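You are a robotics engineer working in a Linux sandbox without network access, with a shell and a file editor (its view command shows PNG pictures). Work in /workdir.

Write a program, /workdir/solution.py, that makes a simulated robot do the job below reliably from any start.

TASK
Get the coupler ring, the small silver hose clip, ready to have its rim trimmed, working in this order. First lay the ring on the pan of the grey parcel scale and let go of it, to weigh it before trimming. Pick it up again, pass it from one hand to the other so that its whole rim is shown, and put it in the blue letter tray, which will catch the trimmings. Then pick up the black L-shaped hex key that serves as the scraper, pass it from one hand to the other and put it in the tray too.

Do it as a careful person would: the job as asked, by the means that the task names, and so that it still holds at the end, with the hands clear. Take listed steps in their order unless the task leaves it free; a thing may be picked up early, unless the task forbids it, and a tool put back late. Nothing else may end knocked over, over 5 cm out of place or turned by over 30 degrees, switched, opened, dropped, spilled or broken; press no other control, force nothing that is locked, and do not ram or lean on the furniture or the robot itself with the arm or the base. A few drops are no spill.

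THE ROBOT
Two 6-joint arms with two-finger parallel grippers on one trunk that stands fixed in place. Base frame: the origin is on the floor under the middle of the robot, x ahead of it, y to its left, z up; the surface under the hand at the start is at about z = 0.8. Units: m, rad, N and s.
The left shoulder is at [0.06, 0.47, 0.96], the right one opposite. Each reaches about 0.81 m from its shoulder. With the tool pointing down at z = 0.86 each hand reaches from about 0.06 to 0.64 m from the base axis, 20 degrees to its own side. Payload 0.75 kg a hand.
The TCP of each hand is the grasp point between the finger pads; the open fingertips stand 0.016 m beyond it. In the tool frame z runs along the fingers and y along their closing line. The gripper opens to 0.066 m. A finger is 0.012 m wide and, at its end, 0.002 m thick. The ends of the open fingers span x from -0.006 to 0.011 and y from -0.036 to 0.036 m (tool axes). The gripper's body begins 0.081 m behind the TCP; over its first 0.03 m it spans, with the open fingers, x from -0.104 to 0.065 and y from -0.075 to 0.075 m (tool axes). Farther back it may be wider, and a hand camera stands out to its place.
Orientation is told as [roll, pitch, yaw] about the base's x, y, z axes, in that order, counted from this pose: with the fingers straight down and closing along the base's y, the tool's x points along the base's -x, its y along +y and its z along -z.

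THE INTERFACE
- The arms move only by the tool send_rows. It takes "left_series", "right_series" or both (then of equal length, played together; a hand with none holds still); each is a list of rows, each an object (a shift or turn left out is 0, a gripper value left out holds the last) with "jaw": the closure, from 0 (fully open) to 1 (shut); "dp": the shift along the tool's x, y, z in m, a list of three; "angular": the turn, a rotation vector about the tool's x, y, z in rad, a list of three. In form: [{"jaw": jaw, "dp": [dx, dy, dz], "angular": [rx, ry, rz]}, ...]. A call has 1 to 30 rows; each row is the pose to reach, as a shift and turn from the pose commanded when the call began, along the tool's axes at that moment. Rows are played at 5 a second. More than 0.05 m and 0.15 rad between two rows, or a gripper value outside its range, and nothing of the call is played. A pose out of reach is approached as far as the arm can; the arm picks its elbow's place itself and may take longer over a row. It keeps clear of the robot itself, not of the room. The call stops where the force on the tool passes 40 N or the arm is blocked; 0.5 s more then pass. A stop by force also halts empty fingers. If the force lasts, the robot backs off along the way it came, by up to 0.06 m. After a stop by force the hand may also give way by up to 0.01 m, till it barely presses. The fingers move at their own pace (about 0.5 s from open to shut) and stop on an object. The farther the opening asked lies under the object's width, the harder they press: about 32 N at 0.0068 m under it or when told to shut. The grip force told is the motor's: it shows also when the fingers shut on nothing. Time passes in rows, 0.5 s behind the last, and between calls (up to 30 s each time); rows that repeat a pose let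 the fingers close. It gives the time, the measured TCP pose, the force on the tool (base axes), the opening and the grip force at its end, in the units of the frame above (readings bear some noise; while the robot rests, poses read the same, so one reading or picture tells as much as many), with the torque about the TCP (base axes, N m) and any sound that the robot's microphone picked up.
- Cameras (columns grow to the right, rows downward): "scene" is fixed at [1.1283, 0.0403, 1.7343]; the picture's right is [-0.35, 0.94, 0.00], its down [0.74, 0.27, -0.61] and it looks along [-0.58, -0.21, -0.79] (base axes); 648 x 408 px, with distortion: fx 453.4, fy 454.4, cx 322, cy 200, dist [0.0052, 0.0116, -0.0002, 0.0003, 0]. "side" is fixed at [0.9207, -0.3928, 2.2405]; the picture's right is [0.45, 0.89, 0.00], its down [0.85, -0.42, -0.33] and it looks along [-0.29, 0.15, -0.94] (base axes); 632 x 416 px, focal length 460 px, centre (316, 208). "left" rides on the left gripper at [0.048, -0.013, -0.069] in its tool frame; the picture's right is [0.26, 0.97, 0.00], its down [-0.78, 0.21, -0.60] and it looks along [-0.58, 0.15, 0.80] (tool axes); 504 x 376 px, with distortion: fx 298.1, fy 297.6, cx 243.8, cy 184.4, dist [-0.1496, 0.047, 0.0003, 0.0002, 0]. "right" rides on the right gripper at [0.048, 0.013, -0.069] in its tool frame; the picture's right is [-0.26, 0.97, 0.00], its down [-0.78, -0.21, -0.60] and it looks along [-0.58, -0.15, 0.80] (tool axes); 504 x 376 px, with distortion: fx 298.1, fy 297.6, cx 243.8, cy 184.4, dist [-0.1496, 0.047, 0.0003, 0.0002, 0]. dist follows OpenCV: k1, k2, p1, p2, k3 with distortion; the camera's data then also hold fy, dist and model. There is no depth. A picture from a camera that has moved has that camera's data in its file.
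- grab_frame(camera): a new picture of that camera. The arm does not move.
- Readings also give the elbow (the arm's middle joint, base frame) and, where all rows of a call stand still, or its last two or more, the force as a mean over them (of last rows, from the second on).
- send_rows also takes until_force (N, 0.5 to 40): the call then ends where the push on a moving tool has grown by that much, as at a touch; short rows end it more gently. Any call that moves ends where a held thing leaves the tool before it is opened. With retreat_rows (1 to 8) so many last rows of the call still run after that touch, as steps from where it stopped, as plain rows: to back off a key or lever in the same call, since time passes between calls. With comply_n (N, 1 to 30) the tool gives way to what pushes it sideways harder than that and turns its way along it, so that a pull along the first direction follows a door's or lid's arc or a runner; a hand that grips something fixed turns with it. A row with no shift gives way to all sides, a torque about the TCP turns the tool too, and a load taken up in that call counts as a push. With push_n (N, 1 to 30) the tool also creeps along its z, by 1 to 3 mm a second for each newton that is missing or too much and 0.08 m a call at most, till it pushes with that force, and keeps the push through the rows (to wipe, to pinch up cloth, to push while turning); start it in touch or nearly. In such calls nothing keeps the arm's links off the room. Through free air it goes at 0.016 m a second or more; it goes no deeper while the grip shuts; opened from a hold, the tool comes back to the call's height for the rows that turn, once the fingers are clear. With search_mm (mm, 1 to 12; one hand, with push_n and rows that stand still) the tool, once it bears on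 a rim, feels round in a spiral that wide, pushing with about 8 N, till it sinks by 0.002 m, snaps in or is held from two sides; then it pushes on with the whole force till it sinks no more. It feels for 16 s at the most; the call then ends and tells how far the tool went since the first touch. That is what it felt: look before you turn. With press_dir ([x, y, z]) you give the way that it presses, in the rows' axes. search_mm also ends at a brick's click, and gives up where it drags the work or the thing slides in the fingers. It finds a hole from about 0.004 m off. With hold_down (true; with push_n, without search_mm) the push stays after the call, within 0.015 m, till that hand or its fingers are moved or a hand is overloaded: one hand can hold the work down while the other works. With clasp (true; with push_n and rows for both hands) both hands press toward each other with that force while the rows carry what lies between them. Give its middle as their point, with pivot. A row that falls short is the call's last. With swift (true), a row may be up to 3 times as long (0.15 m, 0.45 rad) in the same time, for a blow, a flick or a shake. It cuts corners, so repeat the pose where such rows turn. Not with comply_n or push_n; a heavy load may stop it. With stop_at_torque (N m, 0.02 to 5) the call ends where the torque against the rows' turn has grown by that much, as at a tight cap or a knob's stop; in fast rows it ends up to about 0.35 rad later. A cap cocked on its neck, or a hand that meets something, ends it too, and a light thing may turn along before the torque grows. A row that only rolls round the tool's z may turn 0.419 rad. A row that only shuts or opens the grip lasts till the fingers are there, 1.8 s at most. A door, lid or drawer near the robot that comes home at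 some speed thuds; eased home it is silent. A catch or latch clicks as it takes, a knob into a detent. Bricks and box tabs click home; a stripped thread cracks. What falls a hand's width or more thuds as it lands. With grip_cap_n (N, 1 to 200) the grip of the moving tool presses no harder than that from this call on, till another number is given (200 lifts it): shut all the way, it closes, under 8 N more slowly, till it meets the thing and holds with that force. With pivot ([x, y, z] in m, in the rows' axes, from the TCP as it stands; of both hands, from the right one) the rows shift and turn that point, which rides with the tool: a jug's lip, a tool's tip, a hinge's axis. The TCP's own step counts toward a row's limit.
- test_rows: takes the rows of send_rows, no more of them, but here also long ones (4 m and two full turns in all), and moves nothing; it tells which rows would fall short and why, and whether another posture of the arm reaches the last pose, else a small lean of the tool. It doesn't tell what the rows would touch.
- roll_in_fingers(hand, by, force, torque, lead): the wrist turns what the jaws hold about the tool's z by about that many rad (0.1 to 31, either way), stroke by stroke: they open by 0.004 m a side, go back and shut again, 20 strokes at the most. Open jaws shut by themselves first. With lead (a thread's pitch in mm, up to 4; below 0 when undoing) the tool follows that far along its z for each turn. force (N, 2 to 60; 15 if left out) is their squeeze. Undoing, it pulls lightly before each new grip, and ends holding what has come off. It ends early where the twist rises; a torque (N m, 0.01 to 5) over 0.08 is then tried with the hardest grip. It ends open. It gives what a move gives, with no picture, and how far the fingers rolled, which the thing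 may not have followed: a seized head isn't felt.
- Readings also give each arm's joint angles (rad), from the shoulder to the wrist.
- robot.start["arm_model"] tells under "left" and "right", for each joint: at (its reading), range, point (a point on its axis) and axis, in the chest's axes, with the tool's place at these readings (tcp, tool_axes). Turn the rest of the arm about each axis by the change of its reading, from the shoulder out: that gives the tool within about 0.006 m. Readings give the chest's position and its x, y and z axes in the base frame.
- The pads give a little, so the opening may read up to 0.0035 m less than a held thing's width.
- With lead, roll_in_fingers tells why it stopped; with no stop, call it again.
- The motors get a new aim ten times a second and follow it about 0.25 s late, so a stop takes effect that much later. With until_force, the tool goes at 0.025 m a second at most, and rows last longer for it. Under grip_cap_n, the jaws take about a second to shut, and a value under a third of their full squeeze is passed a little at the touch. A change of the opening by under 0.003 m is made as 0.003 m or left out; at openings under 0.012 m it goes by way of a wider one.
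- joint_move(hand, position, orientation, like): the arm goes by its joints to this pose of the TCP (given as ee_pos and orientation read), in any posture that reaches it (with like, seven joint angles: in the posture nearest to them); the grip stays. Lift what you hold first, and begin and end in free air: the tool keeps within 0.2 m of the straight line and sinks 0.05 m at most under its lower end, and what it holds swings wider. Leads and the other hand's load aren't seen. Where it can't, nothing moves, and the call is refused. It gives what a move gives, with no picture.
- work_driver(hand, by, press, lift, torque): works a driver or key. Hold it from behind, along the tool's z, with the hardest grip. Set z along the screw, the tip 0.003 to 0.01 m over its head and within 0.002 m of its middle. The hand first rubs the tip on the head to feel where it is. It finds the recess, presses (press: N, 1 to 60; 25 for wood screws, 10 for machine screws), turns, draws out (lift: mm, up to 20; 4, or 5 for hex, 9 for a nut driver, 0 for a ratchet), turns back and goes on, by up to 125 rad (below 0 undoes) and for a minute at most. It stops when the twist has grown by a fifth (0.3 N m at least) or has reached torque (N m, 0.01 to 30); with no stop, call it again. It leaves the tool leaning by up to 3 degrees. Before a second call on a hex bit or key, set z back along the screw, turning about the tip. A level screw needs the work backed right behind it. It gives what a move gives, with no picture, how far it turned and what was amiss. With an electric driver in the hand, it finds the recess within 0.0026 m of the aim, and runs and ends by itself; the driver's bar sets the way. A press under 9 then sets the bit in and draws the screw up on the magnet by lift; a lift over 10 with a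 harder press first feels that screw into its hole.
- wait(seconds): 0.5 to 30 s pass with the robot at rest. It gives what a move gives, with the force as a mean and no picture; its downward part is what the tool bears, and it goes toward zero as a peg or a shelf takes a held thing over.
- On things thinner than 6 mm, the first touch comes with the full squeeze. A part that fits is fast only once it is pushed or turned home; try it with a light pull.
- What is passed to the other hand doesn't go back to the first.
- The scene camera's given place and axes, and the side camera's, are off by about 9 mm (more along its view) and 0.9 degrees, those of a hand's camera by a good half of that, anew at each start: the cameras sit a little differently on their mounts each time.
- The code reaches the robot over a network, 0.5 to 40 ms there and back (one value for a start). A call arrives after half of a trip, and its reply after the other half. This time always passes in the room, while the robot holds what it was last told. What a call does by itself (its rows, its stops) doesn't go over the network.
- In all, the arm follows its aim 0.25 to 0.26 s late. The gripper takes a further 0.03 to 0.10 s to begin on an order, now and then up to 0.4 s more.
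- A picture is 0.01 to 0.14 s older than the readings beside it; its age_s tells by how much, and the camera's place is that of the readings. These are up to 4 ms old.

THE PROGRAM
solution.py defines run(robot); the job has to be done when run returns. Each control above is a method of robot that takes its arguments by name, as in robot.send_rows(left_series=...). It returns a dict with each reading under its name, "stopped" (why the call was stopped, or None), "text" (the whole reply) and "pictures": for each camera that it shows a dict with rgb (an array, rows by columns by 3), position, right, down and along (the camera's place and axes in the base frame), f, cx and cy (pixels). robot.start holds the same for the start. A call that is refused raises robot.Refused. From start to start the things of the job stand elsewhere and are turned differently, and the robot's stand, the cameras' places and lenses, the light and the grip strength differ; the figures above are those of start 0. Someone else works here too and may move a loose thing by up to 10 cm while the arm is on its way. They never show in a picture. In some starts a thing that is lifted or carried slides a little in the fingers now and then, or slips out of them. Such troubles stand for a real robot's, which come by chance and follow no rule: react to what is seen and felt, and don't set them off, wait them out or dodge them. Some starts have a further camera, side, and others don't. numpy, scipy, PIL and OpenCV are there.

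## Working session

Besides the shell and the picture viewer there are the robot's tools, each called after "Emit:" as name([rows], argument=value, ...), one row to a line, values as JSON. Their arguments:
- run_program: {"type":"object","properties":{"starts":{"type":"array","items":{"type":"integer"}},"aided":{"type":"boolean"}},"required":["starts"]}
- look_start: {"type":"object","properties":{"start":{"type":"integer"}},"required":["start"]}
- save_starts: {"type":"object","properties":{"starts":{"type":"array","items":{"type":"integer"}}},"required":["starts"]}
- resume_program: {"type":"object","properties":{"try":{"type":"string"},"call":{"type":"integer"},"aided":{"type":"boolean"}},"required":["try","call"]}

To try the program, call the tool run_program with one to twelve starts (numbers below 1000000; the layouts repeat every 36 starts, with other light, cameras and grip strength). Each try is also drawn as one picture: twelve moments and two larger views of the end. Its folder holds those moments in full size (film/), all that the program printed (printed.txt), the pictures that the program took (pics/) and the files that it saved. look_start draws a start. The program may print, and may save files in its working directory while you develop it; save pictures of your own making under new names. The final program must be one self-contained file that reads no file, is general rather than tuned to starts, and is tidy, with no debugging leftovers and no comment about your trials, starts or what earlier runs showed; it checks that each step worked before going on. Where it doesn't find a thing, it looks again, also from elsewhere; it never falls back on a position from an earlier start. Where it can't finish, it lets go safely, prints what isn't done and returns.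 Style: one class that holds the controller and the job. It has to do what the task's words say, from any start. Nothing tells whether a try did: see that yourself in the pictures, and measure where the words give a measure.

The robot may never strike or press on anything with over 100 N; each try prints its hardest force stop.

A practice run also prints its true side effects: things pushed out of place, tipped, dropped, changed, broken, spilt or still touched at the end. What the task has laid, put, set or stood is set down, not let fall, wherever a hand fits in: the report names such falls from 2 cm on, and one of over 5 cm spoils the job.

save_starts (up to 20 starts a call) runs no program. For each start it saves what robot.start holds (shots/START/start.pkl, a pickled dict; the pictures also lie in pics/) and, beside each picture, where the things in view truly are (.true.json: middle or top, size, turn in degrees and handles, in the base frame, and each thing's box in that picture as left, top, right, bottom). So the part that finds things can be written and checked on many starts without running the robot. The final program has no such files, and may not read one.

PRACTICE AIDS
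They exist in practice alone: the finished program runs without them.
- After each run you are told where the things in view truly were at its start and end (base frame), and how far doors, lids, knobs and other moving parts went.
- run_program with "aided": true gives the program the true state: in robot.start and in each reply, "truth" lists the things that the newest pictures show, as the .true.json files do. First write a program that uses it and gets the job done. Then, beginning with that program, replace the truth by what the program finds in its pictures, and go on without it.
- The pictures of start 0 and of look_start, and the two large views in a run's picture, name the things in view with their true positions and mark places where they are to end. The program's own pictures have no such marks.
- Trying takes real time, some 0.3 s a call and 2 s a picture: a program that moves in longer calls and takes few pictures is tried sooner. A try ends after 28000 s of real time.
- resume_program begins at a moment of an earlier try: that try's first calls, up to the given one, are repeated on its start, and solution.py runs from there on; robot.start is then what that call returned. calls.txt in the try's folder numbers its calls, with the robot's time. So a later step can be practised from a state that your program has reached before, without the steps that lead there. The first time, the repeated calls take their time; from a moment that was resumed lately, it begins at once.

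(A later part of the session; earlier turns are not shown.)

```bash
cd /workdir && sed -n 1,360p src/e_job.py
```

```text
# ---------------------------------------------------------------- the controller and the job

class RingAndKeyJob:
    """Drives the two arms through the job. A step that goes wrong raises RuntimeError and is tried again."""

    def __init__(self, robot):
        self.robot = robot
        self.ring, self.key, self.scale, self.tray = describe_things()
        self.tool, self.opening, self.upward_force, self.mount = {}, {}, {}, {}
        self.read(robot.start)
        self.aim = dict(self.tool)
        self.lag = {hand: JOINT_LAG.copy() for hand in HANDS}
        self.held = dict.fromkeys(HANDS)
        self.in_hand = dict.fromkeys(HANDS)
        self.camera_on_tool = {hand: np.linalg.inv(self.tool[hand]) @ make_view(robot.start["pictures"][hand]).pose
                               for hand in HANDS}
        self.scene_error = np.zeros(3)

    # ---- the job

    def run(self):
        steps = [("getting ready", self.get_ready),
                 ("weighing the ring", self.weigh_ring),
                 ("passing the ring and putting it in the tray", lambda: self.deliver(self.ring)),
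                 ("passing the key and putting it in the tray", lambda: self.deliver(self.key)),
                 ("checking the tray", self.check_tray)]
        while steps and self.attempt(*steps[0]):
            print("Done:", steps.pop(0)[0])
        self.attempt("clearing the hands", self.clear_hands)
        if steps:
            print("Not done:", "; ".join(name for name, _ in steps))

    def attempt(self, name, step):
        for number in range(ATTEMPTS):
            try:
                if number:
                    self.recover(afresh=number % 3 == 0)
                step()
                return True
            except (RuntimeError, self.robot.Refused) as trouble:
                print(f"Trouble in {name}: {trouble}")
        return False

    def get_ready(self):
        for hand in HANDS:
            self.take_aim(hand)
            self.calibrate(hand)
        scene = make_view(self.robot.start["pictures"]["scene"])
        self.first_sight(self.scale, scene, [0.42, 0.0], (0.2, 0.5))
        self.first_sight(self.tray, scene, [0.65, 0.0], (0.25, 0.45))
        self.survey(self.nearest_hand(self.tray.pose[:3, 3]), self.tray)
        self.survey(OTHER[self.tray.surveyor], self.scale)
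        for thing in (self.ring, self.key):
            thing.pose = self.scene_guesses(scene, thing)[0]

    def weigh_ring(self):
        ring = self.ring
        hand = self.holder(ring)
        if hand is None:
            self.find(ring)
            giver = OTHER[min(HANDS, key=lambda h: self.plan_place(h, ring, self.tray).cost)]
            plans = {h: self.plan_place(h, ring, self.scale) for h in HANDS}
            hand = min(HANDS, key=lambda h: plans[h].cost + min(self.plan_grip(h, ring).cost, TOO_COSTLY)
                       + (h != giver) * 0.7 * TOO_COSTLY)
            self.survey(hand, self.scale)
            self.fetch(hand, ring, tilt=min(self.plan_place(hand, ring, self.scale).tilt, 0.6))
        self.put(hand, ring, self.scale)
        self.read(self.robot.wait(seconds=3))

    def deliver(self, thing):
        if self.holder(thing) is None:
            self.find(thing)
            if thing.receiver and self.plan_grip(thing.receiver, thing).cost < TOO_COSTLY:
                self.pick_up(thing.receiver, thing)
            elif thing.receiver and self.lies_in(thing, self.tray):
                return
            else:
                receiver = min(HANDS, key=lambda h: 2 * self.plan_place(h, thing, self.tray).cost
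                               + min(self.plan_grip(OTHER[h], thing, for_passing=True).cost, TOO_COSTLY))
                self.survey(receiver, self.tray)
                thing.receiver = None
                self.fetch(OTHER[receiver], thing, for_passing=True)
        if self.holder(thing) != thing.receiver:
            self.hand_over(self.holder(thing), thing)
        self.put(thing.receiver, thing, self.tray)

    def check_tray(self):
        for thing in (self.ring, self.key):
            if self.holder(thing) is None:
                self.find(thing)
            if self.holder(thing) or not self.lies_in(thing, self.tray):
                self.deliver(thing)

    def recover(self, afresh):
        """After trouble the hands draw back; to begin afresh, they also lay down what they hold."""
        for hand in HANDS:
            if self.held[hand] is None:
                self.set_opening(hand, min(self.opening[hand] + 0.016, FULL_OPENING))
                self.withdraw(hand)
        for hand in HANDS:
            if self.held[hand]:
                self.withdraw(hand)
                if afresh:
                    self.set_aside(hand, self.held[hand], hand)

    def clear_hands(self):
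        for hand in HANDS:
            if self.held[hand]:
                self.set_aside(hand, self.held[hand], hand)
            self.park(hand)

    # ---- picking up, passing and setting down

    def fetch(self, hand, thing, tilt=0.0, for_passing=False):
        """Gets the thing into the hand; where it lies awkwardly for that, it is first laid better."""
        if self.plan_grip(hand, thing, for_passing).cost > TOO_COSTLY:
            mover = min(HANDS, key=lambda h: self.plan_grip(h, thing).cost + (h != hand) * TOO_COSTLY / 2)
            self.pick_up(mover, thing)
            self.set_aside(mover, thing, hand)
            self.find(thing)
        self.pick_up(hand, thing, tilt, for_passing)

    def pick_up(self, hand, thing, tilt=0.0, for_passing=False):
        self.make_room(hand)
        plan = self.plan_grip(hand, thing, for_passing, tilt)
        standoffs = [0.1, 0.04, 0.014]
        for _ in range(8):
            if plan.cost > 3 * TOO_COSTLY:
                raise RuntimeError(f"the {hand} hand can't get at the {thing.name}")
            if not standoffs:
                break
            standoff = standoffs[0]
            self.set_opening(hand, FULL_OPENING if standoff > 0.02 else thing.opening)
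            back = plan.pose @ pose_of([0.25 * standoff, 0, 0])
            self.move(hand, shifted(back, standoff * (UP - 0.6 * plan.pose[:3, 2] * [1, 1, 0])), 0.005 + 0.05 * standoff)
            self.look_closer(hand, thing, standoff)
            before, plan = plan, self.plan_grip(hand, thing, for_passing, tilt, plan.pose if standoff < 0.1 else None)
            if angle_between(before.pose, plan.pose) > 0.25 and standoff < 0.1:
                standoffs = [0.04, 0.014]
            elif distance(before.pose, plan.pose) < 0.004 + 0.4 * standoff:
                standoffs.pop(0)
        else:
            raise RuntimeError(f"the {hand} hand doesn't settle over the {thing.name}")
        self.touch_down(hand, plan.pose, 0.012, 0.002)
        if self.tool[hand][2, 3] > plan.pose[2, 3] + 0.011:
            raise RuntimeError(f"the {hand} hand met something above the {thing.name}")
        self.grasp(hand, thing, np.linalg.inv(plan.pose) @ thing.pose)
        if plan.pose[0, 3] < CARRY_X - 0.02:
            # Things are carried over the table and not along its edge.
            self.move(hand, shifted(plan.pose, 0.045 * UP), 0.015)
            self.move(hand, pose_of([CARRY_X, plan.pose[1, 3], CARRY_Z], plan.pose[:3, :3]), 0.02)
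        self.withdraw(hand)
        self.look_at_hold(hand)

    def hand_over(self, giver, thing):
        receiver = OTHER[giver]
        pitch = np.clip(self.plan_place(receiver, thing, self.tray).tilt, 0.2, 0.4)
        self.set_opening(receiver, FULL_OPENING)
        self.make_room(giver)
        for _ in range(3):
            offered, grip = self.plan_meeting(giver, thing, pitch)
            self.move(giver, offered, 0.015)
            if self.look_at_hold(giver) < 0.2:
                break
        seen = self.tool[giver] @ self.in_hand[giver]
        self.move(receiver, seen @ grip @ pose_of([0.02, 0, -0.13]), 0.03)
        swing, roll = (0.2, 0.0) if thing is self.ring else (0.0, KEY_ROLL)
        seen = self.watch(receiver, seen, grip @ pose_of([0.02, 0, -0.085]), 0.04, swing, 4 * roll)
        if thing is self.key:
            # How the key is pitched in the fingers shows only from aside.
            asides = [pose_of(rotation=turn(x=angle)) @ grip @ pose_of([0.02, 0, -0.075]) for angle in (-0.45, 0.45)]
            aside = min(asides, key=lambda stance: (seen @ stance)[0, 3])
            seen = self.watch(receiver, seen, aside, 0.018, 0.4, roll, (0.06, 0.15, 0.015))
        seen = self.watch(receiver, seen, grip @ pose_of([0, 0, -0.04]), 0.018, swing, roll)
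        for _ in range(3):
            seen = self.watch(receiver, seen, grip, 0.008, swing, 0.0)
            if distance(seen @ grip, self.tool[receiver]) < 0.003:
                break
        self.grasp(receiver, thing, np.linalg.inv(self.tool[receiver]) @ seen)
        self.held[giver], thing.receiver = None, receiver
        self.set_opening(giver, FULL_OPENING)
        self.withdraw(giver)
        self.park(giver)

    def put(self, hand, thing, box):
        """Sets the held thing down on the scale or in the tray and sees that it lies there."""
        self.make_room(hand)
        self.track(box)
        self.set_down(hand, thing, box)
        meant = to_base(thing.pose, thing.middle)
        box_pose = self.measure(self.find(thing), box)
        if not self.lies_in(thing, box, box_pose):
            if box_pose is not None and np.linalg.norm(meant - to_base(thing.pose, thing.middle)) < 0.04:
                box.pose = shifted(box.pose, (box_pose[:3, 3] - box.pose[:3, 3] + meant - to_base(thing.pose, thing.middle)) * [1, 1, 0])
            raise RuntimeError(f"the {thing.name} hasn't come to lie in its place at the {box.name}")

    def set_aside(self, hand, thing, for_hand):
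        self.make_room(hand)
        self.set_down(hand, thing, None, for_hand)

    def set_down(self, hand, thing, box, for_hand=None):
        for _ in range(3):
            plan = self.plan_place(hand, thing, box, for_hand)
            if plan.cost > 3 * TOO_COSTLY:
                raise RuntimeError(f"the {hand} hand can't reach a place for the {thing.name}")
            self.move(hand, shifted(plan.pose, 0.09 * UP), 0.02)
            if self.look_at_hold(hand) < 0.15:
                break
        self.touch_down(hand, plan.pose, 0.025, 0.005)
        if self.tool[hand][2, 3] > plan.pose[2, 3] + 0.019:
            raise RuntimeError(f"the {hand} hand met something on its way down")
        self.held[hand], thing.laid = None, True
        thing.pose = self.lying(thing, self.tool[hand] @ self.in_hand[hand])
        self.set_opening(hand, min(self.opening[hand] + 0.016, FULL_OPENING))
        self.withdraw(hand)

    def grasp(self, hand, thing, in_hand):
        for _ in range(3):
            if self.set_opening(hand, 0.0):
                break
        if not thing.widths[0] < self.opening[hand] < thing.widths[1]:
            raise RuntimeError(f"the {hand} hand shut to {self.opening[hand]:.4f} m, so not on the {thing.name}")
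        self.held[hand], self.in_hand[hand], thing.laid, thing.roll = thing, in_hand, False, 0.0

    def holder(self, thing):
        return next((hand for hand in HANDS if self.held[hand] is thing), None)

    def check_hold(self, hand):
        thing = self.held[hand]
        if thing and self.opening[hand] < thing.widths[0] * 0.8:
            self.held[hand], thing.pose = None, self.lying(thing, self.tool[hand] @ self.in_hand[hand])
            self.read(self.robot.wait(seconds=2))
            raise RuntimeError(f"the {thing.name} slipped out of the {hand} hand")

    # ---- planning

    def nearest_hand(self, point):
        return min(HANDS, key=lambda hand: np.linalg.norm(point - SHOULDER[hand]))

    def surface_at(self, points):
        height = np.full(np.shape(points)[:-1], TABLE_Z)
        for box in (self.scale, self.tray):
            height = np.where(beyond(box.pose, box.size[:2] / 2, points) < 0, TABLE_Z + box.floor, height)
        return height

    def lying(self, thing, pose):
        """The pose that the thing takes when it lies flat below this one."""
        pose = levelled(pose, to_base(pose, thing.middle))
        return shifted(pose, (self.surface_at(to_base(pose, thing.middle)) + thing.height / 2 - pose[2, 3]) * UP)

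    def lies_in(self, thing, box, box_pose=None):
        inner = (box.pose if box_pose is None else box_pose) @ box.middle
        return beyond(inner, box.inner, to_base(thing.pose, thing.middle)) < -0.015

    def obstacles(self, points, apart_from):
        """For all that stands up from the table: how far the points are beside it, and its top."""
        yield points[..., 0] - PLATE_EDGE, PLATE_Z
        yield beyond(self.scale.pose, SCALE_SIZE[:2] / 2, points), TABLE_Z + SCALE_SIZE[2]
        yield np.abs(beyond(self.tray.pose, TRAY_SIZE[:2] / 2 - 0.003, points)) - 0.003, TABLE_Z + TRAY_SIZE[2]
        for thing in (self.ring, self.key):
            if thing is not apart_from and thing.pose is not None and self.holder(thing) is None:
                body = to_base(self.lying(thing, thing.pose), thing.body)
                yield cKDTree(body[:, :2]).query(points[..., :2])[0] - 0.003, body[:, 2].max()

    def best_plan(self, hand, thing, poses, costs, floors, opening, load=np.zeros((0, 3))):
        """The cheapest tool pose over surfaces at these heights, with the arm's strain and all that is in the way."""
        costs = costs + strain(hand, poses)
        kept = np.argsort(costs)[:6000]
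        poses, costs, floors = poses[kept], costs[kept], np.broadcast_to(floors, costs.shape)[kept]
        points, laid = to_base(poses, np.vstack([BODY_POINTS, finger_points(opening)])), to_base(poses, load)
        laid[..., 2] = floors[:, None]
        points = np.concatenate([points, laid], axis=1)
        gap = points[:, :len(BODY_POINTS), 2].min(1) - floors + 0.004
        for beside, top in self.obstacles(points, thing):
            gap = np.where(top > floors + 0.003, np.minimum(gap, np.maximum(beside, points[..., 2] - top).min(1)), gap)
        costs = costs + excess(0.025 - gap, 0.008) + excess(0.006 - gap, 0.0015)
        pose = poses[costs.argmin()]
        return SimpleNamespace(pose=pose, cost=costs.min(), tilt=np.arcsin(-pose[2, 0]))

    def plan_grip(self, hand, thing, for_passing=False, tilt=0.0, like=None):
        """The best grip on a lying thing; like is a tool pose whose turn should be kept."""
        lying = self.lying(thing, thing.pose)
        poses, costs = ring_grips(lying) if thing is self.ring else key_grips(lying, for_passing)
        costs = costs + excess(tilt + np.arcsin(poses[:, 2, 0]), 0.1) * (tilt > 0)
        if like is not None:
            costs = costs + np.minimum(15 * angle_between(poses, like), 5) + 50 * np.linalg.norm(poses[:, :2, 3] - like[:2, 3], axis=1)
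        plan = self.best_plan(hand, thing, poses, costs, lying[2, 3] - thing.height / 2, thing.opening)
        plan.pose = shifted(plan.pose, (to_base(thing.pose, thing.pivot) - to_base(lying, thing.pivot)))
        return plan

    def plan_place(self, hand, thing, box, for_hand=None):
        """The best tool pose for setting a thing down on a box or, with no box, anywhere handy for for_hand.

        For a thing that the hand doesn't hold yet, it takes a grip at whatever tilt suits the place.
        """
        if box:
            step = 0.008 if box is self.scale else 0.012
            spots = to_base(box.pose @ box.middle, grid(span(box.inner[0], step), span(box.inner[1], step), [0.0]))
        else:
            spots = grid(np.arange(0.25, 0.55, 0.025), span(0.4, 0.025), [0.0])
        reach = np.linalg.norm((spots - SHOULDER[hand])[:, :2], axis=1)
        spots = spots[reach < max(reach.min() + 0.1, 0.63)]
        spots[:, 2] = self.surface_at(spots)
        heading = yaw_of(spots.mean(0) - SHOULDER[hand])
        steepest = 0.95 if box is self.scale else 0.65
        reserved = self.key_place() if box is self.tray and self.held[hand] is thing is self.ring else None
        poses, costs, floors = [], [], []
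        for turned, tilt in product(span(2.4, 0.2), np.arange(-0.35, steepest, 0.07)):
            rotation = tool_rotation(heading + turned, tilt)
            in_hand = self.in_hand[hand] if self.held[hand] is thing else self.likely_hold(thing, tilt)
            load = to_base(in_hand, thing.body)
            slant = np.arccos(min(abs((rotation @ in_hand[:3, 2])[2]), 1.0))
            if slant > 0.6 and self.held[hand] is thing and abs(tilt) > 0.04:
                continue
            lowest = (np.vstack([load, finger_points(0.004)[:4]]) @ rotation.T)[:, 2].min()
            tools = pose_of(spots - rotation @ [PAD_MIDDLE, 0, TIP_Z] * [1, 1, 0] - lowest * UP, rotation)
            body = to_base(tools, load)
            cost = (tilt / 0.35) ** 2 + 0.1 * turned ** 2 + min((slant / 0.2) ** 2, 10)
            if box:
                outside = beyond(box.pose @ box.middle, box.inner, body).max(1)
                cost = cost + excess(outside + 0.04, 0.018) + excess(outside + 0.002, 0.002)
                if reserved is not None:
                    cost = cost + np.minimum(excess(0.03 - reserved.query(body[..., :2])[0].min(1), 0.008), 15)
            else:
                ground = self.surface_at(body + 0.5 * (body - body.mean(1, keepdims=True)))
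                away = np.linalg.norm((to_base(tools, [to_base(in_hand, thing.pivot)])[:, 0] - SHOULDER[for_hand])[:, :2], axis=1)
                cost = (cost + 100 * (np.ptp(ground, axis=1) > 0) + 100 * (beyond(self.tray.pose, TRAY_SIZE[:2] / 2, spots) < 0.05)
                        + 4 * (spots[:, 2] > TABLE_Z) + excess(away - 0.56, 0.02) + excess(0.26 - body[..., 0].min(1), 0.01)
                        + 5 * np.linalg.norm(spots[:, :2] - self.tool[hand][:2, 3], axis=1))
            poses.append(tools), costs.append(cost), floors.append(spots[:, 2])
        load = to_base(self.in_hand[hand], thing.body) if self.held[hand] is thing else np.zeros((0, 3))
        return self.best_plan(hand, thing, np.concatenate(poses), np.concatenate(costs), np.concatenate(floors),
                              thing.widths[1] + 0.008, load)

    def key_place(self):
        """The part of the tray that the key and the fingers that bring it will take up."""
        plan = min((self.plan_place(hand, self.key, self.tray) for hand in HANDS), key=lambda plan: plan.cost)
        points = np.vstack([to_base(self.likely_hold(self.key, plan.tilt), self.key.body), finger_points(self.key.opening)[:8]])
        return cKDTree(to_base(plan.pose, points)[:, :2])

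    def likely_hold(self, thing, tilt):
        """Where a thing will lie in a hand that takes it square, pitched by this tilt."""
        return np.linalg.inv(self.taking_pose(thing, np.eye(4), taking_grips(thing)[0], tilt))

    def taking_pose(self, thing, pose, taking, pitch):
        """The receiving tool's pose for one of the taking grips, pitched about its closing line."""
        on_housing = thing is self.ring and housing_angle(np.eye(4), taking[:3, 1]) < 30
        depth = 0.0065 if thing is self.ring else 0.01
        return (pose @ pose_of([0.003 * on_housing, 0, 0]) @ taking @ pose_of(rotation=turn(y=-pitch))
                @ pose_of([-PAD_MIDDLE, 0, depth - TIP_Z]))

    def plan_meeting(self, giver, thing, pitch):
        """The giver's pose for the hand-over, and the grip that the receiver is to take."""
        receiver, options = OTHER[giver], []
        for taking in taking_grips(thing):
            in_giver = self.in_hand[giver] @ taking
            crossing = np.degrees(np.arccos(min(abs(in_giver[1, 1]), 1.0)))
            if in_giver[2, 2] > 0:
                continue
```

```bash
cd /workdir && sed -n 361,710p src/e_job.py
```

```text
            cost = 0.0
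            if thing is self.ring:
                cost = (np.interp(housing_angle(np.eye(4), taking[:3, 1]), [0, 15, 45, 58], [3, 6, 6, 0])
                        + excess(75 - crossing, 12) + excess(58 - crossing, 3))
            for yaw in span(0.5, 0.25):
                square = turn(z=SIDE[giver] * np.pi / 2 + yaw) @ turn(y=np.pi / 2) @ turn(z=np.pi)
                pose = pose_of(MEETING_POINT, square) @ np.linalg.inv(taking)
                offered = pose @ np.linalg.inv(self.in_hand[giver])
                roll = joints_for(giver, offered)[5] - joints_for(giver, self.tool[giver])[5]
                options.append((cost + strain(giver, offered) + strain(receiver, self.taking_pose(thing, pose, taking, pitch))
                                + 4 * yaw ** 2 + 0.1 * abs(roll) + excess(0.3 - to_base(offered, BODY_POINTS)[:, 0].min(), 0.05),
                                offered, self.taking_pose(thing, np.eye(4), taking, pitch)))
        return min(options, key=lambda option: option[0])[1:]

    # ---- looking

    def look(self, camera):
        picture = self.robot.grab_frame(camera=camera)["pictures"][camera]
        if camera not in HANDS:
            return make_view(picture)
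        self.tool[camera] = make_view(picture).pose @ np.linalg.inv(self.camera_on_tool[camera])
        view = make_view(picture, self.mount[camera])
        mask_fingers(view, self.tool[camera], self.opening[camera])
        return view

    def calibrate(self, hand):
        """Finds how the hand's camera sits on its mount from where it shows the fingers."""
        self.set_opening(hand, FULL_OPENING)
        for _ in range(3):
            picture = self.robot.grab_frame(camera=hand)["pictures"][hand]
            fit = camera_mount(picture, make_view(picture).pose @ np.linalg.inv(self.camera_on_tool[hand]), self.opening[hand])
            if fit.support > 0.7:
                self.mount[hand] = fit.mount
                return
            self.drive(hand, shifted(self.tool[hand], [0.03, SIDE[hand] * 0.04, 0.0]))
        raise RuntimeError(f"the {hand} camera doesn't show the fingers clearly")

    def first_sight(self, box, scene, centre, half):
        """Finds the scale or the tray in the scene camera's picture, if need be with the arms drawn aside."""
        for _ in range(2):
            fit = find_box(scene, box, centre, half)
            fit = find_box(scene, box, fit.pose[:2, 3], (0.1, 0.1))
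            if fit.support > 0.45:
                box.pose = box.in_scene = self.standing(box, scene, fit.pose)
                return
            for hand in HANDS:
                self.drive(hand, self.parking_pose(hand))
            scene = self.look("scene")
        raise RuntimeError(f"the {box.name} isn't to be seen")

    def standing(self, box, view, pose):
        pose = display_behind(view, pose) if box is self.scale else pose
        return pose_of([*pose[:2, 3], TABLE_Z], turn(z=yaw_of(pose[:3, 0])))

    def track(self, box):
        """Follows the scale or the tray with the scene camera, in case it has been moved."""
        scene = self.look("scene")
        stayed = fit_outline(scene, box.outline, box.in_scene, [0.002] * 3 + [0.01] * 3, (3, 2), box.signed, box.image(scene))
        if stayed.support < 0.6:
            fit = find_box(scene, box, box.in_scene[:2, 3], (0.14, 0.14))
            if fit.support > max(stayed.support + 0.15, 0.5):
                now = self.standing(box, scene, fit.pose)
                box.pose, box.in_scene = shifted(now, box.pose[:3, 3] - box.in_scene[:3, 3]), now
                box.surveyor = None

    def measure(self, view, box):
        """The pose of the scale or the tray in a hand camera's view, or None if it isn't clear."""
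        fit = find_box(view, box, box.pose[:2, 3], (0.085, 0.085), yaw_of(box.pose[:3, 0]) + span(0.12, 0.04), 0.04)
        return fit.pose if fit.support > 0.55 and fit.shown > 0.3 else None

    def survey(self, hand, box):
        """Measures the place of the scale or the tray with the camera of the hand that is to work there."""
        if box.surveyor == hand:
            return
        self.make_room(hand)
        self.set_opening(hand, FULL_OPENING)
        heading = yaw_of(box.pose[:3, 3] - SHOULDER[hand])
        for turned in (0.0, 0.5, -0.5):
            ahead = turn(z=heading + turned)[:, 0]
            self.move(hand, pose_of(box.pose[:3, 3] - ahead * box.size[0] * 0.55 + 0.22 * UP, tool_rotation(heading + turned)), 0.02)
            pose = self.measure(self.look(hand), box)
            if pose is not None:
                pose = levelled(pose, self.tool[hand][:3, 3])
                box.pose, box.surveyor = pose_of([*pose[:2, 3], TABLE_Z], box.pose[:3, :3]), hand
                self.scene_error = box.pose[:3, 3] - box.in_scene[:3, 3]
                return
            self.track(box)
        raise RuntimeError(f"the {hand} hand's camera doesn't find the {box.name}")

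    def scene_guesses(self, scene, thing):
        """Where the scene camera makes out the thing, the likeliest place first."""
        plane = pose_of([0.5, 0.0, TABLE_Z + thing.height / 2])
        poses = [shifted(pose, self.scene_error) for pose, _ in thing.candidates(scene, plane, (0.38, 0.62), 12)]
        return [pose for pose in poses if to_base(pose, thing.middle)[0] > PLATE_EDGE] or poses

    def search_spots(self, thing):
        """Where to look for a thing: where it was, where the scene camera sees it, and then all over the table."""
        yield to_base(thing.pose, thing.middle)
        for hand in HANDS:
            self.park(hand)
        for box in (self.scale, self.tray):
            self.track(box)
        for pose in self.scene_guesses(self.look("scene"), thing)[:3]:
            yield to_base(pose, thing.middle)
        spots = grid([0.25, 0.4, 0.55, 0.7], span(0.4, 0.2), [TABLE_Z])
        yield from spots[np.argsort(np.linalg.norm(spots - to_base(thing.pose, thing.middle), axis=1))]

    def find(self, thing):
        """Finds a lying thing with a hand's camera, and gives the view that shows it.

        A doubtful sight is checked from straight above, and is taken only if the whole search shows nothing better.
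        """
        def near(place, others):
            return sum(np.linalg.norm((place - other)[:2]) < 0.05 for other in others)

        visited, doubtful = [], []
        for spot in self.search_spots(thing):
            for _ in range(2):
                visited.append(spot)
                fit = self.sight(self.look_down(spot), thing, spot)
                if fit.quality > thing.sure * (0.5 if thing.laid and near(fit.place, visited[:1]) else 1.0):
                    thing.pose = fit.pose
                    return fit.view
                if fit.quality > thing.sure / 3 and near(fit.place, [spot]):
                    doubtful.append(fit)
                if fit.quality < thing.sure / 5 or near(fit.place, visited):
                    break
                spot = fit.place
        if not doubtful:
            raise RuntimeError(f"the {thing.name} isn't to be seen")
        fit = max(doubtful, key=lambda fit: fit.quality * 0.6 ** near(fit.place, thing.doubted))
        thing.pose, thing.laid = fit.pose, False
        thing.doubted.append(fit.place)
        return fit.view

    def look_down(self, spot):
        """A view from as straight above a spot as one of the hands' cameras gets."""
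        spot, options = np.r_[spot[:2], self.surface_at(spot)], []
        in_tray = beyond(self.tray.pose, TRAY_INNER_HALF, spot) < 0
        for hand, (height, cost) in product(HANDS, ((0.24, 0), (0.31, 2))):
            heading, camera = yaw_of(spot - SHOULDER[hand]), self.camera_on_tool[hand][:3, 3]
            rotations = np.array([tool_rotation(heading + turned, tilt) for turned, tilt in grid(span(2.4, 0.3), span(0.75, 0.15))])
            eyes = spot - rotations @ [-0.37 * height, 0, height]
            poses = pose_of(eyes - rotations @ camera, rotations)
            costs = (cost + strain(hand, poses) + excess(np.linalg.norm(unit(eyes - spot)[:, :2], axis=1), 0.25)
                     + in_tray * excess(beyond(self.tray.pose, TRAY_INNER_HALF, eyes), 0.02)
                     + excess(0.16 - to_base(poses, BODY_POINTS)[..., 0].min(1), 0.02)
                     + angle_between(poses, self.tool[hand]) + 5 * distance(self.tool[hand], pose_of(spot)))
            options.append((costs.min(), hand, poses[costs.argmin()]))
        _, hand, pose = min(options, key=lambda option: option[0])
        self.make_room(hand)
        self.withdraw(hand)
        self.set_opening(hand, FULL_OPENING)
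        self.move(hand, pose, 0.03)
        return self.look(hand)

    def sight(self, view, thing, spot):
        """The best fit of a thing that lies on the table, the scale or in the tray, somewhere about a spot."""
        heights = [TABLE_Z] + [TABLE_Z + self.scale.floor] * int(beyond(self.scale.pose, SCALE_SIZE[:2] / 2, spot) < 0.03)
        fits = []
        for height in heights:
            for pose, score in thing.candidates(view, pose_of([*spot[:2], height + thing.height / 2]), (0.2, 0.2), 3):
                fit = fit_outline(view, thing.outline, pose, [0.01, 0.01, 0.008, 0.03, 0.03, 0.1], (4, 2, 2), thing.signed)
                fit.view, fit.place = view, to_base(fit.pose, thing.middle)
                fit.quality = score * fit.support * fit.shown * (fit.place[0] > PLATE_EDGE - 0.015)
                fits.append(fit)
        fit = max(fits, key=lambda fit: fit.quality)
        if thing is self.ring:
            fit.pose = housing_turn(view, fit.pose)
        return fit

    def look_closer(self, hand, thing, standoff):
        """Measures a lying thing anew from a hand that hovers over it."""
        view = self.look(hand)
        lying = self.lying(thing, thing.pose)
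        expected = shifted(lying, to_base(thing.pose, thing.pivot) - to_base(lying, thing.pivot))
        if thing is self.key or standoff > 0.05:
            expected[2, 3] = lying[2, 3]
        fit = refit(view, thing, [expected], 0.006 + 0.38 * standoff, (0.04, 0.04, 0.1))
        if fit.support < thing.borne_out or fit.shown < 0.25:
            raise RuntimeError(f"the {thing.name} is no longer where it was")
        thing.pose = housing_turn(view, fit.pose, 0.02) if thing is self.ring else fit.pose

    def swung(self, hand, pose, most):
        """Poses of a held thing that may have swung about the line between the pads, the given one first."""
        pads = np.linalg.inv(self.in_hand[hand]) @ pose_of([PAD_MIDDLE, 0, TIP_Z - 0.005])
        return [pose @ pads @ pose_of(rotation=turn(y=angle)) @ np.linalg.inv(pads) for angle in nearest_first(most, 0.2)]

    def look_at_hold(self, hand):
        """Measures how the ring lies in the hand, and tells how far it has turned there.

        The key, black before black fingers, can only be measured by the other hand.
        """
        if self.held[hand] is not self.ring:
            return 0.0
        ring, before, view = self.ring, self.in_hand[hand], self.look(hand)
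        fit = refit(view, ring, self.swung(hand, self.tool[hand] @ before, 1.4), 0.009, (0.06, 0.06, 0.06))
        if fit.support > ring.borne_out + 0.15 and fit.shown > 0.25:
            self.in_hand[hand] = np.linalg.inv(self.tool[hand]) @ housing_turn(view, fit.pose, 0.05)
        return angle_between(before, self.in_hand[hand])

    def watch(self, receiver, seen, stance, slack, swing, roll, tilts=None):
        """Moves the receiver to a stance, given in the frame of the offered thing, and measures the thing from there.

        The thing may have swung about the pads and rolled about its x axis; the roll is kept apart from its pose.
        """
        giver = OTHER[receiver]
        thing = self.held[giver]
        self.move(receiver, seen @ stance, 0.3 * slack)
        options = list(product(thing.roll + nearest_first(roll, KEY_ROLL), self.swung(giver, seen, swing)))
        guesses = [pose @ pose_of(rotation=turn(x=angle)) for angle, pose in options]
        fit = refit(self.look(receiver), thing, guesses, slack, tilts or thing.tilts)
        if fit.support < thing.borne_out:
            raise RuntimeError(f"the {receiver} hand doesn't see the {thing.name} in the other hand")
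        thing.roll = options[fit.choice][0]
        return fit.pose @ pose_of(rotation=turn(x=-thing.roll))

    # ---- moving

    def read(self, reply):
        for hand in HANDS:
            rotation = Rotation.from_euler("xyz", reply[f"{hand}_orientation"]).as_matrix() @ FINGERS_DOWN
            self.tool[hand] = pose_of(reply[f"{hand}_ee_pos"], rotation)
            self.opening[hand] = reply[f"{hand}_gripper_width"]
            self.upward_force[hand] = reply[f"{hand}_wrist_force"][2]

    def take_aim(self, hand):
        """Sets the commanded pose to the measured one, so that rows start from a known pose."""
        aim = self.tool[hand]
        angles = Rotation.from_matrix(aim[:3, :3] @ FINGERS_DOWN).as_euler("xyz")
        self.aim[hand] = aim
        self.read(self.robot.joint_move(hand=hand, position=aim[:3, 3].tolist(), orientation=angles.tolist()))

    def play(self, hand, aims, **row_extras):
        """Sends tool aims as rows, and tells whether all were played in full."""
        for first in range(0, len(aims), 20):
            steps = np.linalg.inv(self.aim[hand]) @ np.array(aims[first:first + 20])
            rows = [dict(dp=step[:3, 3].tolist(), angular=rotation_vector(step[:3, :3]).tolist(), **row_extras) for step in steps]
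            reply = self.robot.send_rows(**{f"{hand}_series": rows})
            self.read(reply)
            self.aim[hand] = self.aim[hand] @ steps[-1]
            cut_short = reply["stopped"] or "out of reach" in reply["text"]
            if cut_short:
                self.take_aim(hand)
            for holder in HANDS:
                self.check_hold(holder)
            if cut_short:
                return False
        return True

    def set_opening(self, hand, opening):
        if opening and abs(opening - self.opening[hand]) < 0.002:
            return True
        return self.play(hand, [self.aim[hand]], jaw=float(1 - opening / FULL_OPENING))

    def drive(self, hand, goal):
        """One move to the goal, with each joint's aim leading it by the lag that it showed last."""
        path, lag = self.clear_path(hand, goal), self.lag[hand]
        rising, moving = path[-1] > path[-12], np.ptp(path, axis=0) > 0.002
        lead = np.where(np.gradient(path, axis=0) > 0, lag[0], lag[1])
        lead[-6:] = np.where(rising, lag[0], lag[1])
        aims = rows_along(self.aim[hand], [pose_for(hand, joints) for joints in
                                           np.minimum(path + np.where(moving, lead, lag.mean(0)), JOINT_TOPS)])
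        played = self.play(hand, aims + aims[-1:])
        if played and np.linalg.norm(wrist_vector(hand, self.tool[hand])) < 0.595:
            joints = joints_for(hand, self.tool[hand])
            went = joints - path[0]
            one_way = np.ptp(path, axis=0) < np.abs(path[-1] - path[0]) + 0.001
            rose = np.where(one_way & (np.abs(went) > 0.002), went > 0, rising)
            telling = moving & (one_way | (np.abs(path[-1] - path[-12]) > 0.005))
            lag += 0.7 * (joints_for(hand, self.aim[hand]) - joints - lag) * (telling & [rose, ~rose])
            lag[:] = np.clip(lag, JOINT_LAG - LAG_SPREAD, JOINT_LAG + LAG_SPREAD)
        return played

    def move(self, hand, goal, tolerance):
        """Goes to the goal, or as near as the arm reaches, over all that is in the way."""
        goal = pulled_in(hand, goal)
        for _ in range(4):
            if distance(self.tool[hand], goal) < tolerance and angle_between(self.tool[hand], goal) < 0.015 + 5 * tolerance:
                return
            if not self.drive(hand, goal) and distance(self.tool[hand], goal) > tolerance + 0.01:
                # In an arm that is nearly straight, the joints' friction alone reads as a great force.
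                if np.linalg.norm(wrist_vector(hand, self.tool[hand])) < 0.57:
                    raise RuntimeError(f"the {hand} arm was stopped on its way")

    def clear_path(self, hand, goal):
        """The joint path to a goal, arched where the hand would pass close over something."""
        path = joint_path(hand, self.tool[hand], goal)
        if distance(self.tool[hand], goal) < 0.08 and angle_between(self.tool[hand], goal) < 0.35:
            return path
        poses = np.array([pose_for(hand, joints) for joints in path])
        load = [to_base(self.in_hand[hand], self.held[hand].body)] if self.held[hand] else []
        points = to_base(poses, np.vstack([BODY_POINTS, finger_points(self.opening[hand])] + load))
        short = TABLE_Z + 0.03 - points[..., 2].min(1)
        for beside, top in self.obstacles(points, None):
            short = np.maximum(short, np.where(beside < 0.03, top + 0.025 - points[..., 2], -1).max(1))
        arch = np.sin(np.linspace(0, np.pi, len(path)))
        lift = np.clip((short / np.maximum(arch, 0.3))[6:-6].max(), 0, 0.08)
        return np.array([joints_for(hand, pulled_in(hand, shifted(pose, lift * up * UP))) for pose, up in zip(poses, arch)]) if lift else path

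    def touch_down(self, hand, goal, start, ease):
        """Lowers the hand from a height over the goal till it no longer follows its aim, and eases off."""
        self.drive(hand, pulled_in(hand, shifted(goal, start * UP)))
        joints = joints_for(hand, self.aim[hand])
        joints[1] = joints_for(hand, self.tool[hand])[1] + min(self.lag[hand][1, 1], 0.01)
        aim, pressed, free_force = pose_for(hand, joints), 0.0, np.inf
        while True:
            tool = self.tool[hand]
            if tool[2, 3] < goal[2, 3] - 0.025:
                raise RuntimeError(f"the {hand} hand found no surface")
            gain = 0.6 if pressed < 0.003 else 0.0
            aside = (pulled_in(hand, shifted(goal, (tool - goal)[2, 3] * UP)) - tool)[:3, 3]
            aim = pulled_in(hand, pose_of(aim[:3, 3] + gain * aside - DOWN_STEP * UP,
                                          turn(*gain * rotation_vector(goal[:3, :3] @ tool[:3, :3].T)) @ aim[:3, :3]), 0.6045)
            if not self.play(hand, rows_along(self.aim[hand], [aim])):
                aim = self.aim[hand]
            sunk = tool[2, 3] - self.tool[hand][2, 3]
            if sunk > 0.6 * DOWN_STEP and sunk > pressed / 2:
                pressed, free_force = 0.0, self.upward_force[hand]
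                continue
            pressed += DOWN_STEP - sunk
            enough = 0.009 if self.tool[hand][2, 3] < goal[2, 3] + 0.008 else 0.02
            if pressed > enough or (pressed > 0.005 and self.upward_force[hand] > min(free_force + 7, 22)):
                break
        self.play(hand, [shifted(self.aim[hand], (pressed + ease) * UP)])

    def withdraw(self, hand):
        """Draws the hand away from what it worked at: up from the table, or back from the other hand."""
        tool = self.tool[hand]
        if tool[2, 2] > -0.55:
            self.move(hand, tool @ pose_of([0, 0, -0.07]), 0.02)
        elif tool[2, 3] < 0.91:
            self.move(hand, pose_of([*tool[:2, 3], CARRY_Z], tool[:3, :3]), 0.015)

    def parking_pose(self, hand):
        return pose_of([0.25, SIDE[hand] * 0.44, 1.03], tool_rotation(-SIDE[hand] * 0.2))

    def park(self, hand):
        self.withdraw(hand) if self.tool[hand][2, 3] < 0.91 else None
        self.move(hand, self.parking_pose(hand), 0.04)

    def make_room(self, hand):
        self.park(OTHER[hand])


def run(robot):
    RingAndKeyJob(robot).run()
```

```bash
cd /workdir && cat dev/t_ring.py dev/t_ring2.py dev/t_show.py dev/z_debug.py dev/sub.py; ls -la /tmp/ring.pkl
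```

```text
from lib import *
from multiprocessing import Pool
cv2.setNumThreads(1)
def job(a):
    run,d,T,S,tilt=a; v=view_of(d,run); spot=d['spot']; out=[]
    for h in [.8]+[.818]*int(beyond(S,SCALE_SIZE[:2]/2,spot)<.03):
        plane=pose_of([*spot[:2],h+.006])
        for kind,C,t in ((0,ring_candidates(v,plane,(.2,.2),3),.03),(1,tumbled_ring_candidates(v,plane,(.2,.2),5) if h==.8 else [],.12)):
            for p,sc in C:
                f=fit_outline(v,ring_outline,p,[.01,.01,.008,t,t,.1],(4,2,2),False)
                out.append(dict(kind=kind,score=sc,sup=f.support,shown=f.shown,pts=f.points,match=f.match,pose=f.pose,true=np.linalg.norm((f.pose[:3,3]-T)[:2])<.045,eye=unit(to_local(f.pose,v.pose[:3,3]))))
    px=project(v,T); vis=20<px[0]<484 and 20<px[1]<356 and np.abs(T-spot)[:2].max()<.19 and v.free[int(px[1]),int(px[0])]>0
    return dict(id='%s:%d'%(run.replace('start',''),d['n']),edge=45<tilt<135,vis=vis,c=out,d=d,run=run,T=T)
A=[]
for run in [os.path.basename(os.path.dirname(p)) for p in sorted(glob.glob('runs/01[03-9]*/views.pkl'))]:
    L=pickle.load(open(f'runs/{run}/log.pkl','rb')); tr={}; last=None; S=None; seen=set()
    for n,_,_,r in L:
        for t in r.get('truth') or []:
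            if t['name']=='hose clip': last=t
            if t['name']=='parcel scale': S=pose_of([*t['centre'][:2],.8],turn(z=np.radians(t['yaw']+90)))
        tr[n]=last
    for d in views(run):
        if d['kind']=='sight' and tr.get(d['n']) and S is not None:
            T=np.array(tr[d['n']]['centre']); k=(tuple(np.round(d['pose'][:3,3]/.03)),tuple(np.round(T/.02)))
            if k not in seen: seen.add(k); A.append((run,d,T,S,tr[d['n']]['tilt']))
pickle.dump(Pool(2).map(job,A),open('/tmp/ring.pkl','wb')); print(len(A))
from lib import *
R=pickle.load(open('/tmp/ring.pkl','rb'))
def sectors(c,n=8):
    a=np.int32((np.arctan2(c['pts'][:,1],c['pts'][:,0])+np.pi)/2/np.pi*n)%n
    return np.sort([c['match'][a==k].mean() for k in range(n)])
Q={'sup*shown':lambda c:c['sup']*c['shown'],'low half':lambda c:sectors(c)[:4].mean(),'low5*score':lambda c:np.sqrt(max(0,sectors(c)[:5].mean()*c['score']))}
for nm,q in Q.items():
    print('==',nm)
    for kind in (0,1):
        T=sorted(max([q(c) for c in r['c'] if c['kind']==kind and c['true']]+[0]) for r in R if r['vis'] and r['edge']==bool(kind))
        F=sorted(((max([q(c) for c in r['c'] if c['kind']==kind and not c['true']]+[0]),r['id']) for r in R),reverse=True)
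        print(' true',np.round(T if kind else np.percentile(T,[5,10,20,30,50,80]),2).tolist()); print(' false',['%s %.2f'%f[::-1] for f in F[:6]])
from lib import *
R,A=pickle.load(open('/tmp/sight.pkl','rb')); what=sys.argv[1]; ims=[]
th=dict(zip(('ring','key'),describe_things()))[what]
for s in sys.argv[2:]:
    i=[k for k,r in enumerate(R) if '%s:%d'%(r[0].replace('start',''),r[1])==s][0]
    v=view_of(A[i][1],A[i][0]); im=bgr(v)
    for p in outline_pixels(v,R[i][9],th.outline)[1][::3]:
        if np.abs(p).max()<3000: cv2.circle(im,tuple(np.int32(p)),1,(0,255,0),-1)
    cv2.circle(im,tuple(np.int32(np.clip(project(v,R[i][8]),-2000,2000))),3,(0,0,255),1)
    cv2.putText(im,'%s %.2f'%(s,R[i][4]),(4,368),0,.6,(0,255,255),2); ims.append(im)
while len(ims)%4: ims.append(ims[0]*0)
cv2.imwrite('v/a.png',np.vstack([np.hstack(ims[i:i+4]) for i in range(0,len(ims),4)]))


# ======== dev only ========
import pickle, time, os
np.set_printoptions(precision=4, suppress=True, linewidth=200)
LOG = []; VIEWS = []
import builtins
def print(*a):
    builtins.print(*a, file=open('dbg.txt', 'a'))
    if str(a[0]).startswith(('Trouble', 'Not done')): builtins.print(SPY.n, *a)
class Spy:
    def __init__(s, r): s.r = r; s.start = r.start; s.Refused = r.Refused; s.n = 0; s.truth = r.start.get('truth'); s.clock = 0
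    def __getattr__(s, name):
        def f(**kw):
            r = getattr(s.r, name)(**kw); s.n += 1
            s.truth = r.get('truth', s.truth); s.clock = r.get('clock', s.clock)
            t = r['text']
            if r.get('stopped') or (name != 'grab_frame' and not t.startswith('clock')) or 'heard' in t:
                print('   !! call', s.n, name, r.get('stopped'), '|', t[:t.find('clock:')][:250].replace('\n', ' '), [l for l in t.split('\n') if 'heard' in l])
            LOG.append((s.n, name, kw, {k: v for k, v in r.items() if k not in ('pictures', 'text')}))
            return r
        return f
def _draw(v, pose, ol, text):
    im = np.ascontiguousarray(np.uint8(v.rgb[..., ::-1])); im[v.free == 0] = im[v.free == 0] // 2 + np.uint8([30, 0, 30])
    for p in outline_pixels(v, pose, ol)[1]:
        if np.abs(p).max() < 3000: cv2.circle(im, tuple(np.int32(np.round(p))), 1, (0, 255, 0), -1)
    cv2.line(im, *[tuple(np.int32(np.clip(q, -3000, 3000))) for q in project(v, to_base(pose, [[0, 0, 0], [.012, 0, 0]]))], (0, 0, 255), 1)
    cv2.putText(im, text, (4, 368), 0, .55, (0, 255, 255), 2); cv2.imwrite('ov_%03d.jpg' % SPY.n, im)
def _rec(kind, view, what, fit, **kw):
    VIEWS.append(dict(cam=dict(focal=view.focal, centre=view.centre, dist=view.dist), n=SPY.n, kind=kind, what=what.name, pose=view.pose, rgb=np.uint8(view.rgb), free=view.free > 0, fit=fit.pose, support=fit.support, tool=dict(JOB.tool), truth=SPY.truth, **kw))
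_refit, _find_box = refit, find_box
def refit(view, thing, guesses, slack, tilts):
    import sys
    fit = _refit(view, thing, guesses, slack, tilts); expected = guesses[0]
    d = (to_base(fit.pose, thing.pivot) - to_base(expected, thing.pivot)) * 1e3
    P = housing_turn(view, fit.pose, .02) if thing.name == 'ring' else fit.pose
    print('  [%d] %s %s sup %.2f shown %.2f moved %s rot %s hturn %.0f' % (SPY.n, sys._getframe(1).f_code.co_name, thing.name, fit.support, fit.shown, d.round(1), np.degrees(rotation_vector(expected[:3, :3].T @ fit.pose[:3, :3])).round(0), np.degrees(yaw_of(expected[:3, :3].T @ P[:3, 0]))))
    _draw(view, P, thing.outline, '%d %.2f' % (SPY.n, fit.support)); _rec('refit', view, thing, fit, expected=expected, guesses=guesses, slack=slack, tilts=tilts)
    return fit
def find_box(view, box, *a):
    fit = _find_box(view, box, *a)
    print('  [%d] box %s sup %.2f shown %.2f at %s tilt %.1f' % (SPY.n, box.name, fit.support, fit.shown, fit.pose[:3, 3].round(3), np.degrees(np.arccos(fit.pose[2, 2]))))
    _draw(view, fit.pose, box.outline, '%d %.2f' % (SPY.n, fit.support)); _rec('box', view, box, fit, args=a)
    return fit
def _wrap(name, after=None):
    f = getattr(RingAndKeyJob, name)
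    def g(self, *a, **k):
        if not after: print('[%d] t%.0f %s %s' % (SPY.n, SPY.clock, name, ' '.join(getattr(x, 'name', x) for x in a if isinstance(x, str) or hasattr(x, 'name'))))
        r = f(self, *a, **k)
        if after: after(self, r, *a)
        return r
    setattr(RingAndKeyJob, name, g)
for _n in ('pick_up', 'hand_over', 'put', 'set_aside', 'find', 'survey', 'recover'): _wrap(_n)
def _sight(self, fit, view, thing, spot):
    print('  [%d] sight %s q %.2f sup %.2f shown %.2f at %s off %s' % (SPY.n, thing.name, fit.quality, fit.support, fit.shown, to_base(fit.pose, thing.middle).round(3), ((to_base(fit.pose, thing.middle) - spot) * 1e3).round(0)))
    _draw(view, fit.pose, thing.outline, '%d q%.2f' % (SPY.n, fit.quality)); _rec('sight', view, thing, fit, spot=spot)
_wrap('sight', _sight)
def _touch(self, r, hand, goal, *a):
    print('  [%d] touched, off goal mm %s tilt %.0f' % (SPY.n, ((self.tool[hand] - goal)[:3, 3] * 1e3).round(1), np.degrees(np.arccos(min(1, -goal[2, 2])))))
_wrap('touch_down', _touch)
_wrap('grasp', lambda self, r, hand, thing, ih: print('  [%d] grasp w %.4f in hand %s' % (SPY.n, self.opening[hand], (ih[:3, 3] * 1e3).round(1))))
_wrap('survey', lambda self, r, hand, box: print('    box now', box.pose[:2, 3].round(3)))
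def _pp(self, plan, hand, thing, *a):
    if self.held[hand] is thing: print('  place cost %.1f tilt %.0f at %s' % (plan.cost, np.degrees(plan.tilt), plan.pose[:3, 3].round(3)))
_wrap('plan_place', _pp)
_mv = RingAndKeyJob.move
def _move(self, hand, goal, tol):
    n = SPY.n; _mv(self, hand, goal, tol); e = distance(self.tool[hand], pulled_in(hand, goal))
    if e > tol: print('    (move took %d calls, left %.1f mm of %.1f)' % (SPY.n - n, e * 1e3, tol * 1e3))
RingAndKeyJob.move = _move
def run(robot):
    global SPY, JOB
    SPY = Spy(robot); JOB = RingAndKeyJob(SPY); t = time.process_time()
    try: JOB.run()
    finally:
        print('calls', SPY.n, 'cpu', round(time.process_time() - t), 'lag', {h: (JOB.lag[h] * 1e3).round(0).tolist() for h in HANDS})
        pickle.dump(LOG, open('log.pkl', 'wb')); pickle.dump(VIEWS, open('views.pkl', 'wb'))
def sub(path, old, new, count=1):
    s = open('/workdir/' + path).read()
    assert s.count(old) >= 1, (path, old[:60])
    assert count != 1 or s.count(old) == 1, ('many', old[:60])
    open('/workdir/' + path, 'w').write(s.replace(old, new))
def method(name, new, path='src/e_job.py'):
    import re
    s = open('/workdir/' + path).read()
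    ind = '    ' if new.lstrip('\n').startswith('    ') else ''
    m = re.search(r'^%sdef %s\(.*?(?=^%s(def |# ----)|^def |\Z)' % (ind, name, ind), s, re.S | re.M)
    assert m, name
    body = new.strip('\n') + ('\n\n' if ind else '\n\n\n') if new.strip() else ''
    open('/workdir/' + path, 'w').write(s[:m.start()] + body + s[m.end():])
-rw-r--r-- 1 agent agent 229191518 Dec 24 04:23 /tmp/ring.pkl
```

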